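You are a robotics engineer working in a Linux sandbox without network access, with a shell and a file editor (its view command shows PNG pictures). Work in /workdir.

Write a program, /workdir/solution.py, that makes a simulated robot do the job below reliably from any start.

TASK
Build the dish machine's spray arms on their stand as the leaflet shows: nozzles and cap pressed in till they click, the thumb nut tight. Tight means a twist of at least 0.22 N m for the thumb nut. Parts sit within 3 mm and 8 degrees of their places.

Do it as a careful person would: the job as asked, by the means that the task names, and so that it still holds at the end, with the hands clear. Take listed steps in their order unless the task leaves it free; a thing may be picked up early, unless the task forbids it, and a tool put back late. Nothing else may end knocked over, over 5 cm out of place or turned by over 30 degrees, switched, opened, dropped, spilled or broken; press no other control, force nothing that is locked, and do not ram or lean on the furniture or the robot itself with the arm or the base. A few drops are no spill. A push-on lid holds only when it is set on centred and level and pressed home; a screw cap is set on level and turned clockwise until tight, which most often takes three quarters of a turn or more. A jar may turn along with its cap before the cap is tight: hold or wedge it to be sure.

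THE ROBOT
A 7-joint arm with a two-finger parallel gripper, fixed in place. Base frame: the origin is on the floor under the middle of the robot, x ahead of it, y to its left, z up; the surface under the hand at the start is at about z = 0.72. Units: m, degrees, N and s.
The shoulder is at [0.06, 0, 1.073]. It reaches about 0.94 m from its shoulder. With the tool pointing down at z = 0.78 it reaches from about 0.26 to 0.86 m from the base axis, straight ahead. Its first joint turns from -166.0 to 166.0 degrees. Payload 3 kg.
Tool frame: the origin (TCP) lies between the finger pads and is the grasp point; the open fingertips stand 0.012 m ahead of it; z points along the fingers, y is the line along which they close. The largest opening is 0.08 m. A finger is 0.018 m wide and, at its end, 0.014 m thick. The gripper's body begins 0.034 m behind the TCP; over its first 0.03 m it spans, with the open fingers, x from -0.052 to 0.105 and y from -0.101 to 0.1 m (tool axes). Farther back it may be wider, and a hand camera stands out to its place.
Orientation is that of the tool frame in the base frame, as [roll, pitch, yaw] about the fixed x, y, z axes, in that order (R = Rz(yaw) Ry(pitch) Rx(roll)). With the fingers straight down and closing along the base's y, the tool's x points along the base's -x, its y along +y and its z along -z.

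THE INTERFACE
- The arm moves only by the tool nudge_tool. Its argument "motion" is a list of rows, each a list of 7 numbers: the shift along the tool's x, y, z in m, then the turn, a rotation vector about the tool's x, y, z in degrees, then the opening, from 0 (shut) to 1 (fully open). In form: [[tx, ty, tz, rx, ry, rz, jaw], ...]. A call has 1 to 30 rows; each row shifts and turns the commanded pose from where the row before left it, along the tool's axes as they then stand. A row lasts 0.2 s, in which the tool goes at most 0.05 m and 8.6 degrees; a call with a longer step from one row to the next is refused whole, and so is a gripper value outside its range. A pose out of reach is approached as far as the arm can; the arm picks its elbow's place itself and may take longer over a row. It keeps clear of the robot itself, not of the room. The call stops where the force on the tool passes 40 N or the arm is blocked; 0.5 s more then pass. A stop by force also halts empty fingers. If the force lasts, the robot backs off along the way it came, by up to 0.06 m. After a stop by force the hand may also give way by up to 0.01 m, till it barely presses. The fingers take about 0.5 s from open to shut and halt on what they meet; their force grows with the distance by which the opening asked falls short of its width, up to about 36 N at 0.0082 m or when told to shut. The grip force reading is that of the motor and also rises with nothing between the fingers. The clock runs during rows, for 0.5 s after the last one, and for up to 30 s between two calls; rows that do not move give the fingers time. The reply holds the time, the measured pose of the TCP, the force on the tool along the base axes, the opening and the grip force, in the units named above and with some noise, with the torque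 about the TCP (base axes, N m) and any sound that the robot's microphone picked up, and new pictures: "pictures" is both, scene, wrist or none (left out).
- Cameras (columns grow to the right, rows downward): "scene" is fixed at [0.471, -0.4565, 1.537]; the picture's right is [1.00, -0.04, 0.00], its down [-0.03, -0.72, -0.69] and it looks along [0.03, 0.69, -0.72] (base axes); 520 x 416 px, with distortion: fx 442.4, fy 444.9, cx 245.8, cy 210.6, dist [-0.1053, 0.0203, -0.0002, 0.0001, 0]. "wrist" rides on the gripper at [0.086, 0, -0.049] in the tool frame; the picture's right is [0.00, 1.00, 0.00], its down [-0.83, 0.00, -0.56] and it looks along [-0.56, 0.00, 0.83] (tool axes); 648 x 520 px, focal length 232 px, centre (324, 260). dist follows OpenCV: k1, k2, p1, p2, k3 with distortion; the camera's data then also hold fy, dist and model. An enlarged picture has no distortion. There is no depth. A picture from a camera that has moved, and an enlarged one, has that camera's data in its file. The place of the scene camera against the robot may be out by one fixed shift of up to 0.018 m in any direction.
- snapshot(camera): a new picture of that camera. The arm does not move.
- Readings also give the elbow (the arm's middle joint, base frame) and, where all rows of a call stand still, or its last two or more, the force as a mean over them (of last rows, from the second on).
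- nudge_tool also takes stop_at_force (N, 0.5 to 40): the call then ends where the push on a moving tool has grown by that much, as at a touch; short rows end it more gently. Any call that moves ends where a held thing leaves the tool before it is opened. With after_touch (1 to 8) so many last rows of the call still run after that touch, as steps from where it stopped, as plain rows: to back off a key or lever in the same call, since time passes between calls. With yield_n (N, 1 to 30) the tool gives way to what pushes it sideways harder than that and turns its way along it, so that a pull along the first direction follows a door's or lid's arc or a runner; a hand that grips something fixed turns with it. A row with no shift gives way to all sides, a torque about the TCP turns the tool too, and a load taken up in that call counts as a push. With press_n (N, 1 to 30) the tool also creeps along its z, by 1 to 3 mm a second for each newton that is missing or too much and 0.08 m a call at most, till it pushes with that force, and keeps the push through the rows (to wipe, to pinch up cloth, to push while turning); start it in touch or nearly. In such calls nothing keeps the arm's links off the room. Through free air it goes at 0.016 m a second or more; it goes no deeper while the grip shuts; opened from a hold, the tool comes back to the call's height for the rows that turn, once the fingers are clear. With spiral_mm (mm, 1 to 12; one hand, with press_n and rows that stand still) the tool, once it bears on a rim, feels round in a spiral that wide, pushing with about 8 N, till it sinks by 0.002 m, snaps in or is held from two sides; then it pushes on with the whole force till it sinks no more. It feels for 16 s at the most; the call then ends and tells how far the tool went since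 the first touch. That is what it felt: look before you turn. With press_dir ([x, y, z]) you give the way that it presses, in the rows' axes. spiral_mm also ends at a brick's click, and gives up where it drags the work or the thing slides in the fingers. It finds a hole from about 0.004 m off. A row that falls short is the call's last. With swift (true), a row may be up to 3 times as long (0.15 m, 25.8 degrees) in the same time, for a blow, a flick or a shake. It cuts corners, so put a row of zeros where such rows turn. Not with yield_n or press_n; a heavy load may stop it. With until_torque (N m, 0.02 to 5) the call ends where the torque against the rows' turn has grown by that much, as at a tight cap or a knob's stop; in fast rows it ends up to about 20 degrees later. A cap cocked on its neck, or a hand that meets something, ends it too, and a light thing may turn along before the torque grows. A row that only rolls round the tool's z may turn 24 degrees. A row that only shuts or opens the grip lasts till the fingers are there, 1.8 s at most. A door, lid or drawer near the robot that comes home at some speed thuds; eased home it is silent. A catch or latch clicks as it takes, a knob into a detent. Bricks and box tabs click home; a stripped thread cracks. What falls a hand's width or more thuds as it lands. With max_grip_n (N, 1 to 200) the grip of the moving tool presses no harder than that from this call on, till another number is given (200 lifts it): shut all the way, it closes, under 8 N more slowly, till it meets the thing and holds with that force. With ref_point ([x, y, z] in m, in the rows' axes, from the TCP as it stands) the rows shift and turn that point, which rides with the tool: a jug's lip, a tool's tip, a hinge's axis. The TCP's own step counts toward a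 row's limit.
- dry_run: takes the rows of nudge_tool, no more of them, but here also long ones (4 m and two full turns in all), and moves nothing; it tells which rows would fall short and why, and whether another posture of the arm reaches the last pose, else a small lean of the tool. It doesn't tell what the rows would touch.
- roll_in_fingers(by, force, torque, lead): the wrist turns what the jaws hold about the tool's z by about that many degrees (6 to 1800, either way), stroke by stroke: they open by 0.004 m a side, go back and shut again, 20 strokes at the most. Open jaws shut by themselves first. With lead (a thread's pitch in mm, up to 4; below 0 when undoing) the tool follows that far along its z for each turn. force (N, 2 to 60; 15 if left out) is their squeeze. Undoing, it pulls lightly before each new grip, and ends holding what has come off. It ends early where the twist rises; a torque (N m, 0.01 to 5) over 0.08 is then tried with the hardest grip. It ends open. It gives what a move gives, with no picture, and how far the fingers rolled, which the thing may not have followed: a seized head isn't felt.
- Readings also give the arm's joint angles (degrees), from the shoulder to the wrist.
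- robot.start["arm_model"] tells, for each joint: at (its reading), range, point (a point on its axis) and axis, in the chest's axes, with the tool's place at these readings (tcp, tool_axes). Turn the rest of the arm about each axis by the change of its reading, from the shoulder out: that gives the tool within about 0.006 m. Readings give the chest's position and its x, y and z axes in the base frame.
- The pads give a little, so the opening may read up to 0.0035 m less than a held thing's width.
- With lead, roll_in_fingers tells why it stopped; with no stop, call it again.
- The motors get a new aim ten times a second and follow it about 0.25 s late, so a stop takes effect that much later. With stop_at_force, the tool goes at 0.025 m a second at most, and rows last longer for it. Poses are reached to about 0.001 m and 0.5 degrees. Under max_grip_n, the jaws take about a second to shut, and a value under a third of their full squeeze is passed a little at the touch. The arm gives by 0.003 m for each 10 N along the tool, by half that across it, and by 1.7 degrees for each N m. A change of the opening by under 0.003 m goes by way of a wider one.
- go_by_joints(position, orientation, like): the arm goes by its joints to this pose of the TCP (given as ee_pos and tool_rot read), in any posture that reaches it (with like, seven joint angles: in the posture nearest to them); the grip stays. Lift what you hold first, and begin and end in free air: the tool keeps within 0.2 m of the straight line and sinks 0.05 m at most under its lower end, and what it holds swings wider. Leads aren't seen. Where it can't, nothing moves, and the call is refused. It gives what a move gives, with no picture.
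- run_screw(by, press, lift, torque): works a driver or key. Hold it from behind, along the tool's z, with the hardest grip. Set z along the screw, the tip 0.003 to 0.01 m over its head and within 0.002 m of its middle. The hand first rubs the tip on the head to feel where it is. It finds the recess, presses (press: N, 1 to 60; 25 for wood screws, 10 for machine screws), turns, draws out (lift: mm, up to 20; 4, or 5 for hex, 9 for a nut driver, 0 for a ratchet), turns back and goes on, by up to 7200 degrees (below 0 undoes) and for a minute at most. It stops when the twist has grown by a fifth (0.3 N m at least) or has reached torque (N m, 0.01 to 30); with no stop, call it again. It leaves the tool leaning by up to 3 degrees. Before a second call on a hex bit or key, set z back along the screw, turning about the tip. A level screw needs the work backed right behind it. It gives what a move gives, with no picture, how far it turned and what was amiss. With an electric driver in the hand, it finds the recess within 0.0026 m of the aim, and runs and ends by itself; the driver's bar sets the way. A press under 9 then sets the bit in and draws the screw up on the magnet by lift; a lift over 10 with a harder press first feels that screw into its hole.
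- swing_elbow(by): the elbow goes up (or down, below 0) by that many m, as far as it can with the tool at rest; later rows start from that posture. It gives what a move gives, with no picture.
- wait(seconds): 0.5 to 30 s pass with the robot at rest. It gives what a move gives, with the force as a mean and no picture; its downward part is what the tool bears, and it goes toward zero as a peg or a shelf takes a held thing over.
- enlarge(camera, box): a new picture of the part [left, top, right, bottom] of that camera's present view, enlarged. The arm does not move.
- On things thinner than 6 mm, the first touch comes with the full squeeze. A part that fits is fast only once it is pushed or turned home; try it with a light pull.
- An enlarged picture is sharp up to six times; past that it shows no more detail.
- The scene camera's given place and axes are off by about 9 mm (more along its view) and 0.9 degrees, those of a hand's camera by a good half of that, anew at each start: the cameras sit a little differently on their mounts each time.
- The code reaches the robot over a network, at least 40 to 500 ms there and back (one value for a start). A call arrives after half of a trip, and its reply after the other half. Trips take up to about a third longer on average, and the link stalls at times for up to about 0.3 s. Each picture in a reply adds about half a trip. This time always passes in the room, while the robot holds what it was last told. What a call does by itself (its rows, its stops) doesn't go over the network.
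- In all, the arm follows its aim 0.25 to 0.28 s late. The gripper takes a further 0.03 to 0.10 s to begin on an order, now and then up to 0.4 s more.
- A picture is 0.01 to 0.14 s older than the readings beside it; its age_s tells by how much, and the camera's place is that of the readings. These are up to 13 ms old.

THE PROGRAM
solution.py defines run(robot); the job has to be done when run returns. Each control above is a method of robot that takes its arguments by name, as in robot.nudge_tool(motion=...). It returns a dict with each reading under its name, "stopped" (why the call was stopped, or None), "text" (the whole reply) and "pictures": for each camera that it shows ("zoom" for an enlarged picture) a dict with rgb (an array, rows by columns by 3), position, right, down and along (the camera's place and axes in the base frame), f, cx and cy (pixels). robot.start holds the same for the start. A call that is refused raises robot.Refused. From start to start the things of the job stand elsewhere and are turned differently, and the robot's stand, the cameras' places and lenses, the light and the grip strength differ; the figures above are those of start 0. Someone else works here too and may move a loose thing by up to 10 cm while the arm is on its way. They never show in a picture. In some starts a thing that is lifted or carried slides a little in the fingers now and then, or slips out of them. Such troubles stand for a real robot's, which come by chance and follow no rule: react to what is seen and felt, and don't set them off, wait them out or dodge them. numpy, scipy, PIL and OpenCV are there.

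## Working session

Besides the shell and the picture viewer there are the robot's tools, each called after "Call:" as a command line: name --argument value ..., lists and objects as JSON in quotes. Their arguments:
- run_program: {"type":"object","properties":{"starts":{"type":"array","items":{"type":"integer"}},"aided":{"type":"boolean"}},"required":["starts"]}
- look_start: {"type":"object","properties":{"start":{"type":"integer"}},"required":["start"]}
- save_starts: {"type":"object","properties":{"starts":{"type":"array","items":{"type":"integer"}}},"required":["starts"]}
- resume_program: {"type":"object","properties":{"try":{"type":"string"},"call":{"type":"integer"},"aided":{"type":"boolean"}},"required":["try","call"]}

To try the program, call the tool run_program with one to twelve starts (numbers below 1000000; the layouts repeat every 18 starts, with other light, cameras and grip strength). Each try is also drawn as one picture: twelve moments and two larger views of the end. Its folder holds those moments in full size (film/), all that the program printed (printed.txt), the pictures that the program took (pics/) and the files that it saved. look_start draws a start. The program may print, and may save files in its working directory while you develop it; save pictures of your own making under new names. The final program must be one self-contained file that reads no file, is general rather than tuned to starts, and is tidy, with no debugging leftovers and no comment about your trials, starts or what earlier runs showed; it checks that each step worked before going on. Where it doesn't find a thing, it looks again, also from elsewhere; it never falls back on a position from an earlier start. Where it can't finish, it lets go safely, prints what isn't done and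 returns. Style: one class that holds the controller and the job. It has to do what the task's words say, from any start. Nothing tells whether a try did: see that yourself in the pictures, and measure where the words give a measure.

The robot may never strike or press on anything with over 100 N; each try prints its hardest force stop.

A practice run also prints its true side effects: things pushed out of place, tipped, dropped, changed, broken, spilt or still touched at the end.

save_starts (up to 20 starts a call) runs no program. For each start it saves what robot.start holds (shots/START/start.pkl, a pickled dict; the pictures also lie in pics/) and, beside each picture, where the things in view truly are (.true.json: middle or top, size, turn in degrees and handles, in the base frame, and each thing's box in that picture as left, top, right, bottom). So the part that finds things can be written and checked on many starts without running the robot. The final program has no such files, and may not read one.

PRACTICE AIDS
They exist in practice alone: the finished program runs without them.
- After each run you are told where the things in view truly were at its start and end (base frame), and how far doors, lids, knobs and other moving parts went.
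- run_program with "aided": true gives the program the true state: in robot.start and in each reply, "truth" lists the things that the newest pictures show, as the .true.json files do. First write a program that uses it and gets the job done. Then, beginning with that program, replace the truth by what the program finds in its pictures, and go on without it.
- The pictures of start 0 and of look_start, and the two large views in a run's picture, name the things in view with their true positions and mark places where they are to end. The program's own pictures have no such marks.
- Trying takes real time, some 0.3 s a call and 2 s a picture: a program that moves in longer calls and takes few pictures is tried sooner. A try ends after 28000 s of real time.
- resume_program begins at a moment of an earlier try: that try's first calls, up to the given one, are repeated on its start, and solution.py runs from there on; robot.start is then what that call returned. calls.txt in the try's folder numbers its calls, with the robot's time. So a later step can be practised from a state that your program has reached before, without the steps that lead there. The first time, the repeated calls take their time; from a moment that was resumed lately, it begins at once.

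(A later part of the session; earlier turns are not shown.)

```bash
cd /workdir && ls && wc -l src/* && cat src/00_head.py src/01_shapes.py src/02_hand.py src/03_steps.py src/10_motion.py
```

```text
dev
pics
runs
shots
solution.py
src
src_v027
src_v033
start0
tmp
  165 src/00_head.py
   79 src/01_shapes.py
   19 src/02_hand.py
   57 src/03_steps.py
  224 src/10_motion.py
  250 src/20_vision.py
  396 src/30_find.py
  168 src/40_plan.py
  336 src/50_job.py
 1694 total
"""Builds the dish machine's spray arm set on its stand, in the leaflet's order.

Lengths are in mm and angles in degrees; poses are 4 x 4 matrices in the base frame.
A thing's own frame has its origin in the middle of its underside and z upward.
"""
from collections import Counter
from functools import partial
from itertools import islice, product
from types import SimpleNamespace as Record

import cv2
import numpy as np
from numpy.linalg import inv, norm
from scipy.optimize import least_squares
from scipy.spatial.transform import Rotation

BROWN, PLAIN, RED, YELLOW, GREEN, BLUE = range(6)


def shift(x=0.0, y=0.0, z=0.0):
    pose = np.eye(4)
    pose[:3, 3] = x, y, z
    return pose


def turn(axis, angle):
    i, j = {"x": (1, 2), "y": (2, 0), "z": (0, 1)}[axis]
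    pose = np.eye(4)
    pose[i, i] = pose[j, j] = np.cos(np.radians(angle))
    pose[j, i] = np.sin(np.radians(angle))
    pose[i, j] = -pose[j, i]
    return pose


def pointing(yaw=0.0, tilt=0.0):
    """The tool's axes when it points down; a positive tilt raises the hand camera."""
    return turn("z", yaw) @ turn("x", 180) @ turn("y", tilt)


def heading(vector):
    return np.degrees(np.arctan2(vector[..., 1], vector[..., 0]))


def to_pose(vector):
    """Pose from a shift and a rotation vector."""
    pose = shift(*vector[:3])
    pose[:3, :3] = Rotation.from_rotvec(vector[3:], degrees=True).as_matrix()
    return pose


def to_vector(pose):
    return np.r_[pose[:3, 3], Rotation.from_matrix(pose[:3, :3]).as_rotvec(degrees=True)]


def apart(a, b):
    """How far two poses differ, with a degree counted as a mm."""
    return norm(to_vector(inv(a) @ b))


def apply(pose, points):
    return np.asarray(points) @ pose[:3, :3].T + pose[:3, 3]


def unit(vectors):
    return vectors / (norm(vectors, axis=-1, keepdims=True) + 1e-9)


def angle(a, b):
    return np.degrees(np.arccos(np.clip(unit(a) @ unit(b), -1, 1)))


def grid(*axes):
    return np.stack(np.meshgrid(*axes, indexing="ij"), -1).reshape(-1, len(axes)).astype(float)


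def circle(radius, sides=48):
    a = np.arange(sides) * 2 * np.pi / sides
    return radius * np.c_[np.cos(a), np.sin(a)]


def rectangle(x, y, radius=0):
    corners = np.array([(1, 1), (-1, 1), (-1, -1), (1, -1)]) * (x - radius, y - radius)
    if not radius:
        return corners.astype(float)
    a = np.radians(np.arange(4)[:, None] * 90 + np.linspace(0, 90, 7))
    return (corners[:, None] + radius * np.stack([np.cos(a), np.sin(a)], -1)).reshape(-1, 2)


def solid(outline, levels, at=np.eye(4), hollow=False):
    """A convex outline swept along z; a level is z, or (z, growth of the outline there)."""
    z, growth = np.array([v if isinstance(v, tuple) else (v, 0) for v in levels], float).T
    outline = np.array(outline, float)
    normals = unit(np.roll(outline, -1, 0) - outline)[:, ::-1] * (1, -1)
    return Record(outline=outline, normals=normals, offsets=(normals * outline).sum(1), z=z,
                  growth=growth, at=at, back=inv(at), hollow=hollow)


def solid_distance(s, points):
    """Signed distance of points from one solid; a hollow is open at both ends."""
    p = apply(s.back, points)
    if len(s.outline) >= 48:
        side = np.hypot(p[:, 0], p[:, 1]) - s.outline[0, 0]
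    else:
        side = (s.normals @ p[:, :2].T - s.offsets[:, None]).max(0)
    side -= np.interp(p[:, 2], s.z, s.growth)
    end = np.maximum(s.z[0] - p[:, 2], p[:, 2] - s.z[-1]) - s.hollow
    return np.where((side > 0) & (end > 0), np.hypot(side, end), np.maximum(side, end))


def distance(solids, points):
    """Signed distance of points from a union of solids less its hollows."""
    d = np.min([solid_distance(s, points) for s in solids if not s.hollow], 0)
    inside = d < 0
    if inside.any():
        for s in solids:
            if s.hollow:
                d[inside] = np.maximum(d[inside], -solid_distance(s, points[inside]))
    return d


def solid_edges(s, spacing):
    """Samples of a solid's edges: point, tangent and the normals of the two faces that meet."""
    count, before = len(s.outline), np.roll(s.normals, 1, 0)
    mitre = (s.normals + before) / (1 + (s.normals * before).sum(1))[:, None]
    loops = [np.c_[s.outline + g * mitre, np.full(count, z)] for z, g in zip(s.z, s.growth)]
    walls = [unit(np.c_[s.normals * dz, np.full(count, -dg)]) * (-1 if s.hollow else 1)
             for dz, dg in zip(np.diff(s.z), np.diff(s.growth))]
    lid = np.tile([0.0, 0.0, 1.0], (count, 1))
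    faces, rows = [-lid, *walls, lid], []
    for k, loop in enumerate(loops):
        sides = np.roll(loop, -1, 0) - loop
        ends = np.cumsum(norm(sides, axis=1))
        n = max(14, int(ends[-1] / spacing))
        along = (np.arange(n) + 0.5) * ends[-1] / n
        i = np.searchsorted(ends, along)
        points = loop[i] + sides[i] - unit(sides[i]) * (ends[i] - along)[:, None]
        rows.append(np.stack([points, unit(sides[i]), faces[k][i], faces[k + 1][i]], 1))
    for k, wall in enumerate([] if s.hollow else walls):
        rise = loops[k + 1] - loops[k]
        n = int(round(norm(rise[0]) / spacing))
        rows += [np.stack([loops[k] + rise * (j + 0.5) / n, unit(rise), wall, np.roll(wall, 1, 0)], 1)
                 for j in range(n)]
    rows = np.concatenate(rows) @ s.at[:3, :3].T
    rows[:, 0] += s.at[:3, 3]
    return rows


def shape(solids, spacing, colour=PLAIN, period=0):
    """A thing's model; period is the turn about z after which it looks the same (0: round)."""
    kept = []
    for s in solids:
        rows = solid_edges(s, spacing)
        others = [o for o in solids if o is not s and not o.hollow]
        if others and not s.hollow:
            rows = rows[distance(others, rows[:, 0] - 0.2 * (rows[:, 2] + rows[:, 3])) > 0]
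        kept.append(rows)
    points, tangents, left, right = np.concatenate(kept).transpose(1, 0, 2)
    low, high = points.min(0), points.max(0)
    cloud = np.random.default_rng(0).uniform(low, high, (3000, 3))
    return Record(solids=solids, points=points, tangents=tangents, left=left, right=right,
                  sharp=(left * right).sum(1) < 0.78, low=low, high=high, middle=(low + high) / 2,
                  size=norm(high - low), body=cloud[distance(solids, cloud) < 0][:150],
                  colour=colour, period=period, outlines={})


def nozzle(stem, body, top, colour):
    return shape([solid(circle(stem), [(0, -1.2), 1.5, 9]),
                  solid(circle(body), [9, 19.4, (24, top - body)]),
                  solid(circle(2.4), [23.9, 24], hollow=True)], 1.3, colour)


def spray_arm(length, width, height, holes, bore):
    boss = [(30, width), (22, 22), (-22, 22), (-30, width),
            (-30, -width), (-22, -22), (22, -22), (30, -width)]
    return shape([solid(rectangle(length, width, 8), [0, height]), solid(boss, [0, height]),
                  solid(rectangle(12.4, 12.4), [0, height], hollow=True)]
                 + [solid(circle(bore), [0, height], shift(x), True) for x in holes], 3, period=180)


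def washer(radius, colour):
    bore = solid(circle(8.3), [(0, 1.2), 1.2, 8.8, (10, 1.2)], hollow=True)
    return shape([solid(circle(radius), [0, 10]), bore], 2.2, colour)


def cradle(x):
    horn = [(16.2, 35), (24, 35), (24, 45.5), (20, 45.5), (16.2, 40)]
    return [solid(rectangle(6, 24), [15, 35], shift(x))] + [
        solid(horn, [-6, 6], shift(x) @ turn("z", a) @ turn("x", 90)) for a in (90, -90)]


TABLE = 720.0
HIGH = TABLE + 320
UP = np.array([0.0, 0.0, 1.0])
REACHES = (2.4, 1.6, 1.1, 0.7, 0.5, 0.35)
WIDE_REACHES = (6, 4, 3, 2, 1.4, 1, 0.7)
LOOSE = (4, 4, 0.7, 6, 6, 12)
LEVEL = (4, 4, 0.005, 0.005, 0.005, 3)
GRIPPED = (1.5, 1.5, 1.5, 0.5, 3, 0.5)
PACKING = 40000
SEEN = 0.3
HOVER = 50
DETOUR = 50
GIVE = np.array([0.15, 0.15, 0.4])
PITCH = 1.5
TIGHT = 0.22
NUT_HOME = 104
WASH_HOLES = (-52, 52, -91, 91, -130, 130)
CORNER_HOLES = (-169, 169)
RINSE_HOLES = (-55, 55, -100, 100)
RACK_HOLES = grid([-78, -26, 26, 78], [-52, 0, 52], [16])
SHAPES = {
    "robot": shape([solid(rectangle(165, 180), [-40, 0], shift(-60, 45)),
                    solid(circle(85), [0, 140, (250, 45), (410, 45)])], 30),
    "rack": shape([solid(rectangle(105, 80), [0, 16])]
                  + [solid(circle(5.4), [0, 16], shift(x, y), True) for x, y, _ in RACK_HOLES],
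                  6, YELLOW, 180),
    "mat": shape([solid(rectangle(144.5, 110), [0, 8])], 6, GREEN, 180),
    "leaflet": shape([solid(rectangle(210, 1), [0, 297], shift(0, 0, 5) @ turn("x", -30))], 8, period=360),
    "stand": shape([solid(rectangle(170, 50), [4, 15]), solid(circle(8), [15, 100.5, (104.5, -2.2)]),
                    solid(circle(4.9), [104.5, 128.5, (131, -0.9)]), *cradle(-150), *cradle(150)],
                   3, period=180),
    "spindle tip": shape([solid(circle(4.9), [108, 128.5, (131, -0.9)])], 1),
    "thrust ring": washer(21.6, PLAIN),
    "hub": shape([solid(circle(23), [0, 10]), solid(rectangle(12, 12), [10, 66, (69, -1.65)]),
                  solid(circle(8.3), [0, 69], hollow=True)], 2.2, period=90),
    "wash arm": spray_arm(188, 15, 20, WASH_HOLES + CORNER_HOLES, 5.05),
    "wash nozzle": nozzle(4.85, 9.45, 6.35, PLAIN),
    "corner nozzle": nozzle(4.85, 9.45, 6.35, RED),
    "spacer": shape([solid(rectangle(17.6, 17.6, 3.4), [0, 24]),
                     solid(rectangle(12.5, 12.5), [0, 24], hollow=True)], 2.2, period=90),
    "rinse arm": spray_arm(118, 11, 16, RINSE_HOLES, 4.3),
    "collar": washer(18.6, YELLOW),
    "thumb nut": shape([solid(circle(17.8, 12), [5.4, 16], turn("z", 15)), solid(circle(11), [0, 5.4]),
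                        solid(circle(5.25), [0, 16], hollow=True)], 2, period=30),
    "rinse nozzle": nozzle(3.87, 7.95, 4.65, BLUE),
    "cap": shape([solid(circle(9.5), [(0, -0.5), 0.5, 13, (17, -3.4)]),
                  solid(circle(5.1), [0, 8], hollow=True)], 1.3, YELLOW),
}
NOZZLES = ("wash nozzle", "corner nozzle", "rinse nozzle")
REVERSIBLE = ("thrust ring", "spacer", "collar")
SMALL_PARTS = Counter({"thrust ring": 1, "hub": 1, "spacer": 1, "collar": 1, "thumb nut": 1, "cap": 1,
                       "wash nozzle": 6, "corner nozzle": 2, "rinse nozzle": 4})


def block(x, y, z, spacing):
    """Points on the faces of a box that spans the given ranges."""
    points = grid(*(np.linspace(a, b, 2 * int(np.ceil((b - a) / spacing / 2)) + 1) for a, b in (x, y, z)))
    return points[((points == points.min(0)) | (points == points.max(0))).any(1)]


# The hand in the tool frame; a finger's y counts outward from its pad.
PAD_MIDDLE = 3.5
FINGERTIP = 12.0
CAMERA = np.array([86.0, 0.0, -49.0])
FINGER = np.concatenate([grid(np.linspace(-x, x, 5), np.linspace(0, y, 4), [z]) for x, y, z in (
    (9, 14, FINGERTIP), (9, 14, 4), (9, 15, -5), (10, 20, -14), (10.5, 26, -23), (10.5, 26, -33))])
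PALM = np.concatenate([block((-18, 18), (-101, 101), (-60, -34), 10),
                       block((-29, 29), (-101, 101), (-110, -60), 18),
                       block((-52, -28), (-18, 18), (-82, -43), 10),
                       block((30, 80), (-6, 6), (-96, -70), 13),
                       apply(shift(*CAMERA) @ turn("y", -34), block((-17, 14), (-14, 14), (-27, 1), 9))])


def grip(width, at, depth, cost):
    """A hold: the tool's pose in a part's frame, with the fingertips a depth beyond the pose at."""
    return Record(width=width, cost=cost, pose=at @ shift(0, 0, depth - FINGERTIP))


def top_grips(width, lowest, places=(0,)):
    """Holds from above that reach down to a height of the part."""
    holds = []
    for x, rise, tilt in grid(places, [0, 2], range(-50, 51, 10)):
        height = lowest + rise + abs(turn("y", tilt)[2, :3]) @ (9, 0, 4)
        cost = x * x / 60 + 2 * rise + abs(tilt) / 4 + 20 * (abs(tilt) > 30)
        holds.append(grip(width, shift(x, 0, height) @ pointing(0, tilt), 4, cost))
    return holds


def side_grips(width, waist, length, spin=0):
    """Holds for a part that has fallen over: from all round on its waist, and by its two ends."""
    holds = [grip(width, shift(0, 0, waist) @ pointing(spin, side * tilt), depth, 20 - depth + tilt / 10)
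             for depth, tilt, side in grid([5, 2.5, 0.5], [40, 45, 50, 65, 90, 115, 130, 135, 155], [-1, 1])]
    return holds + [grip(length, shift(0, 0, length / 2) @ turn("y", 90) @ turn("z", a), 5, 32)
                    for a in (90, -90) if length < 60]


def step(kind, base, seat, mouth, drop, pressed=False):
    """A part goes on a base at a seat. It is a close fit from mouth, and may be let go from drop, above it."""
    return Record(kind=kind, base=base, seat=seat, mouth=mouth, drop=drop, pressed=pressed,
                  depth=SHAPES[base].high[2] - seat[2, 3])


GRIPS = {
    "thrust ring": top_grips(44, 1.5),
    "hub": top_grips(24, 54) + side_grips(24, 52, 69) + side_grips(24, 30, 69) + side_grips(33, 52, 69, 45),
    "wash arm": top_grips(44, 3, (-15, -9, 0, 9, 15)) + top_grips(30, 4, (-41, 41)),
    "wash nozzle": top_grips(18.9, 10.5) + side_grips(18.9, 14, 24),
    "corner nozzle": top_grips(18.9, 10.5) + side_grips(18.9, 14, 24),
    "spacer": top_grips(35.8, 11) + side_grips(35.8, 15, 24),
    "rinse arm": top_grips(44, 7, (-15, 0, 15)) + top_grips(22, 4, (-41, 41)),
    "collar": top_grips(37.8, 1.5),
    "thumb nut": top_grips(35.4, 4) + side_grips(35.4, 8, 16),
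    "rinse nozzle": top_grips(15.9, 10.5) + side_grips(15.9, 14, 24),
    "cap": top_grips(19, 3) + side_grips(19, 7, 17),
}
LEAFLET = [
    step("thrust ring", "stand", shift(0, 0, 15), 88, 78),
    step("hub", "stand", shift(0, 0, 25), 78, 35),
    step("wash arm", "stand", shift(0, 0, 35), 59, 25),
    *[step("wash nozzle", "wash arm", shift(x, 0, 11), 9, 5, True) for x in WASH_HOLES],
    *[step("corner nozzle", "wash arm", shift(x, 0, 11), 9, 5, True) for x in CORNER_HOLES],
    step("spacer", "stand", shift(0, 0, 55), 39, 32),
    step("rinse arm", "stand", shift(0, 0, 79) @ turn("z", 90), 15, 6),
    step("collar", "stand", shift(0, 0, 95), 8, 3),
    step("thumb nut", "stand", shift(0, 0, 113), 18, 5),
    *[step("rinse nozzle", "rinse arm", shift(x, 0, 7), 9, 5, True) for x in RINSE_HOLES],
    step("cap", "stand", shift(0, 0, 122.5), 8.5, 3, True),
]


class SprayArmBuilder:
    """Finds the parts, plans the hand's ways among them and fits them one by one."""

    def __init__(self, robot):
        self.robot = robot
        self.clicked = False
        self.note(robot.start)
        self.aim, self.opening = self.tool, min(self.width, 80)
        self.camera_fix = np.eye(4)
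        self.held = self.in_hand = None
        chest = shift(*np.multiply(robot.start["chest position"], 1000))
        model = robot.start["arm_model"]
        tool = chest @ shift(*np.multiply(model["tcp"], 1000))
        tool[:3, :3] = Rotation.from_matrix(np.transpose(model["tool_axes"])).as_matrix()
        points, axes = apply(chest, np.multiply(model["point"], 1000)), unit(np.array(model["axis"]))
        twists = np.zeros((7, 4, 4))
        twists[:, :3, :3] = np.cross(np.eye(3), axes[:, None])
        twists[:, :3, 3] = np.cross(points, axes)
        low, high = np.transpose(model["range"])
        self.arm = Record(at=np.array(model["at"]), low=low, high=high, points=points, axes=axes,
                          twists=twists, tool=tool)
        self.lens = self.view(robot.start["pictures"]["wrist"])
        self.mount = inv(self.tool) @ self.lens.pose
        self.things, self.mishaps, self.maps = [], [], []
        self.add("robot", shift(*points[0]) @ shift(0, 0, -333))

    def add(self, kind, pose, score=1.0):
        self.things.append(Record(kind=kind, model=SHAPES[kind], pose=pose, score=score, fitted=False))
        return self.things[-1]

    def thing(self, kind):
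        return next((t for t in self.things if t.kind == kind), None)

    # ---- Moving ----

    def note(self, reply):
        """Keeps a reply's readings; returns why the call was stopped, if it was."""
        self.tool = shift(*np.multiply(reply["ee_pos"], 1000))
        self.tool[:3, :3] = Rotation.from_euler("xyz", reply["tool_rot"], degrees=True).as_matrix()
        self.joints = np.array(reply["joint angles"])
        self.width = reply["width"] * 1000
        self.force = np.array(reply["ft_force"])
        self.twist = reply["wrist_torque"][2]
        self.clicked |= any(sound in str(reply.get("heard")) for sound in ("snap", "click"))
        return reply["stopped"]

    def send(self, rows, **options):
        """Runs rows of a shift, a turn and an opening; returns why they were stopped, if they were."""
        for first in range(0, len(rows), 30):
            batch = np.array(rows[first:first + 30], float)
            motion = (batch / (1000, 1000, 1000, 1, 1, 1, 80)).tolist()
            stopped = self.note(self.robot.nudge_tool(motion=motion, **options))
            for row in batch:
                self.aim = self.aim @ to_pose(row[:6])
            if stopped:
                self.aim = self.tool
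                return stopped
            unloaded = shift(*-self.force * GIVE) @ self.tool
            if "press_n" in options or apart(unloaded, self.aim) > 4:
                self.aim = unloaded
        return None

    def move(self, *steps, pace=45.0, rest=0, **options):
        """Goes straight through poses; a number among the steps is a new opening of the fingers."""
        rows, at = [], self.aim
        for step in steps:
            if np.isscalar(step):
                self.opening = step
                rows.append([0] * 6 + [step])
                continue
            way = to_vector(inv(at) @ step)
            count = int(max(norm(way[:3]) / pace, norm(way[3:]) / 8)) + 1
            for k in range(count):
                along = way[:3] @ to_pose(way * k / count)[:3, :3]
                rows.append([*along / count, *way[3:] / count, self.opening])
            at = step
        return self.send(rows + [[0] * 6 + [self.opening]] * rest, **options)

    def roll(self, by, pace, pitch=0.0, **options):
        """Turns the tool about its z and follows a thread's pitch."""
        count = int(abs(by) / pace) + 1
        return self.send([[0, 0, pitch * by / 360 / count, 0, 0, by / count, self.opening]] * count, **options)

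    def chain(self, joints):
        """The tool's poses and the joints' points and axes for rows of joint angles."""
        pose, points, axes = np.tile(np.eye(4), (len(joints), 1, 1)), [], []
        turns = np.radians(joints - self.arm.at).T[:, :, None, None]
        for twist, point, axis, a in zip(self.arm.twists, self.arm.points, self.arm.axes, turns):
            points.append(pose[:, :3, :3] @ point + pose[:, :3, 3])
            axes.append(pose[:, :3, :3] @ axis)
            pose = pose @ (np.eye(4) + np.sin(a) * twist + (1 - np.cos(a)) * (twist @ twist))
        return pose @ self.arm.tool, np.stack(points, 1), np.stack(axes, 1)

    def postures(self, goals):
        """The easiest joint angles for tool poses and their strain (inf: out of reach)."""
        goals = np.repeat(goals, 3, 0)
        seeds = np.tile([[0.0, 20, 0, 120, 0, 45, 0], [0, 20, 0, 140, 80, 30, -80], [0, 20, 0, 140, -80, 30, 80]],
                        (len(goals) // 3, 1))
        seeds[:, 0] = heading(goals[:, :3, 3] - 200 * goals[:, :3, 2] - self.arm.points[0])
        seeds[:, 6] = (seeds[:, 6] + seeds[:, 0] - heading(goals[:, :3, 1]) + 315) % 360 - 225
        joints, strain = self.solve(goals, seeds)
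        best = (strain.reshape(-1, 3) + (0, 0.3, 0.3)).argmin(1) + np.arange(0, len(goals), 3)
        return joints[best], strain[best]

    def solve(self, goals, seeds):
        """Joint angles for tool poses, found from seeds and kept off their limits, and their strain."""
        goals = np.asarray(goals)
        joints = np.broadcast_to(seeds, (len(goals), 7))
        easy = self.arm.low + (20, 15, 20, 44, 20, 25, 15), self.arm.high - (20, 15, 20, 10, 20, 60, 15)
        liking = np.array([0, 0, 4, 0, 1, 0, 0]) * 2e-4
        for pull in np.r_[np.full(14, 10.0), 3, 1, 0.3, 0, 0, 0]:
            poses, points, axes = self.chain(joints)
            spin = Rotation.from_matrix(goals[:, :3, :3] @ poses[:, :3, :3].transpose(0, 2, 1)).as_rotvec()
            error = np.c_[(goals - poses)[:, :3, 3] / 300, spin]
            slopes = np.dstack([np.cross(axes, poses[:, None, :3, 3] - points) / 300, axes])
            excess = joints - np.clip(joints, *easy)
            stiffness = pull * (liking + 2e-3 * (excess != 0) + 5e-4) + 3e-4
            spring = pull * np.radians(liking * joints + 2e-3 * excess)
            step = np.degrees(np.linalg.solve(slopes @ slopes.transpose(0, 2, 1) + stiffness[:, None] * np.eye(7),
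                                              slopes @ error[..., None] - spring[..., None])[..., 0])
            step /= np.maximum(1, abs(step).max(1, keepdims=True) / 20)
            joints = np.clip(joints + step, self.arm.low + 2, self.arm.high - 2)
        strain = ((excess / 7) ** 2).sum(1) + (liking * joints ** 2).sum(1)
        return joints, np.where(norm(error, axis=1) < 0.002, strain, np.inf)

    def seconds(self, start, end):
        """About how long the arm takes between postures."""
        return (abs(end - start) * (1, 1, 0.5, 1, 1, 1, 0.8)).max(-1) / 30

    def gaps(self, points, enough, radii=0.0, ignore=()):
        """How far balls are from the table and the things on it, as far as that is under enough."""
        radii = np.broadcast_to(radii, len(points))
        bottoms = points[:, 2] - radii
        gaps = np.minimum(enough, bottoms - TABLE)
        for thing in self.things:
            if any(thing is other for other in ignore):
                continue
            model = thing.model
            top = apply(thing.pose, model.middle)[2] + abs(thing.pose[2, :3]) @ (model.high - model.middle)
            low = np.flatnonzero(bottoms < top + enough)
            local = (points[low] - thing.pose[:3, 3]) @ thing.pose[:3, :3]
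            size = radii[low] + (8 if thing.kind == "leaflet" else 0)
            near = np.maximum(model.low - local, local - model.high).max(1) - size < enough
            if near.any():
                gaps[low[near]] = np.minimum(gaps[low[near]], distance(model.solids, local[near]) - size[near])
        return gaps

    def clearance(self, joints, opening, enough, part=None, shifts=((0, 0, 0),)):
        """The least gap between the room and the arm in these postures, shifted in these ways.

        A part that is named does not count; otherwise what the hand holds counts as the arm's.
        """
        poses, points, axes = self.chain(np.atleast_2d(joints))
        finger = FINGER + (0, opening / 2, 0)
        load = [apply(self.in_hand, self.held.model.points[::3])] if self.held and not part else []
        hand = np.concatenate([PALM, finger, finger * (1, -1, 1), *load, grid([0], [0], [-150, -190, -230])])
        links = [points[:, 4] - back * axes[:, 4] + side * axes[:, 5] for back, side in
                 [*grid([0, 60, 120], [-55, 0, 55]), *grid([180, 240, 300, 360], [0])]]
        balls = np.concatenate([hand @ poses[:, :3, :3].transpose(0, 2, 1) + poses[:, None, :3, 3],
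                                np.stack(links, 1)], 1)
        balls = np.concatenate([balls + offset for offset in shifts])
        radii = np.zeros(balls.shape[:2])
        radii[:, :len(PALM)], radii[:, len(hand) - 3:] = 2, 60
        return self.gaps(balls.reshape(-1, 3), enough, radii.ravel(), (part, self.held)).min()

    def stations(self, pose, joints):
        """Poses on a way up from a pose, drawn toward the middle of the arm's reach as far as need be."""
        outward = (pose[:3, 3] - self.arm.points[0]) * (1, 1, 0)
        aside = unit(outward) * np.sign(480 - norm(outward))
        rises, slants = [0, 25, 50, 80, 110, 150, 200, 260, 330], np.array([0, 0.3, 0.6, 1.0])
        poses = [shift(*aside * slant * max(rise - 30, 0) + (0, 0, rise)) @ pose
                 for rise, slant in grid(rises, slants)]
        postures, strain = self.solve(poses, joints)
        strain = strain.reshape(len(rises), -1)
        cut_off = np.logical_or.accumulate(np.isinf(strain))
        best = (strain + 2 * slants + 100 * cut_off).argmin(1) + len(slants) * np.arange(len(rises))
        return [Record(pose=poses[k], joints=postures[k], rise=rise, cut_off=cut_off.flat[k])
                for k, rise in zip(best, rises) if np.isfinite(strain.flat[k])]

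    def route(self, goal, joints, margin):
        """The two stations of the lowest way to a pose that keeps a margin from everything."""
        opening = self.width if self.held else self.opening

        def clear(postures):
            return self.clearance(postures, opening, margin) >= margin

        starts, ends = ([s for s in self.stations(*end) if clear(s.joints)]
                        for end in ((self.tool, self.joints), (goal, joints)))
        pairs = [(a, b) for a in starts for b in ends]
        for a, b in sorted(pairs, key=lambda pair: sum(s.rise + 40 * (s.rise > 0) + 700 * s.cut_off for s in pair)):
            count = int(abs(a.joints - b.joints)[:6].max() / 3 + abs(a.joints - b.joints)[6] / 12) + 3
            way = np.linspace(a.joints, b.joints, count)
            if clear(way[1::4]) and clear(way):
                return a, b
        return None

    def swing(self, pose, joints, splits=2):
        """Goes by the joints to a pose, in halves where the robot refuses the whole way."""
        try:
            stopped = self.note(self.robot.go_by_joints(
                position=(pose[:3, 3] / 1000).tolist(), like=joints.tolist(),
                orientation=Rotation.from_matrix(pose[:3, :3]).as_euler("xyz", degrees=True).tolist()))
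            self.aim = self.tool if stopped else pose
            return stopped
        except self.robot.Refused as refusal:
            if not splits:
                return str(refusal)
        half = (self.joints + joints) / 2
        return (self.swing(self.chain(half[None])[0][0], half, splits - 1)
                or self.swing(pose, joints, splits - 1))

    def travel(self, goal, joints):
        """Rises, crosses and sinks to a pose in free air and rests there; tells whether it got there."""
        way, sink = to_vector(inv(self.tool) @ goal), []
        if norm(way[:3]) > 15 or norm(way[3:]) > 12:
            start, end = self.route(goal, joints, 18) or self.route(goal, joints, 9) or (None, None)
            if not start:
                return False
            lift = [shift(0, 0, 30) @ self.tool] * (start.rise > 30) + [start.pose]
            sink = [shift(0, 0, height) @ goal for height in (30, 10) if height < end.rise]
            if (start.rise and self.move(*lift)) or self.swing(end.pose, end.joints):
                return False
        return not self.move(*sink, goal, rest=2) and norm((self.tool - goal)[:3, 3]) < 7
```

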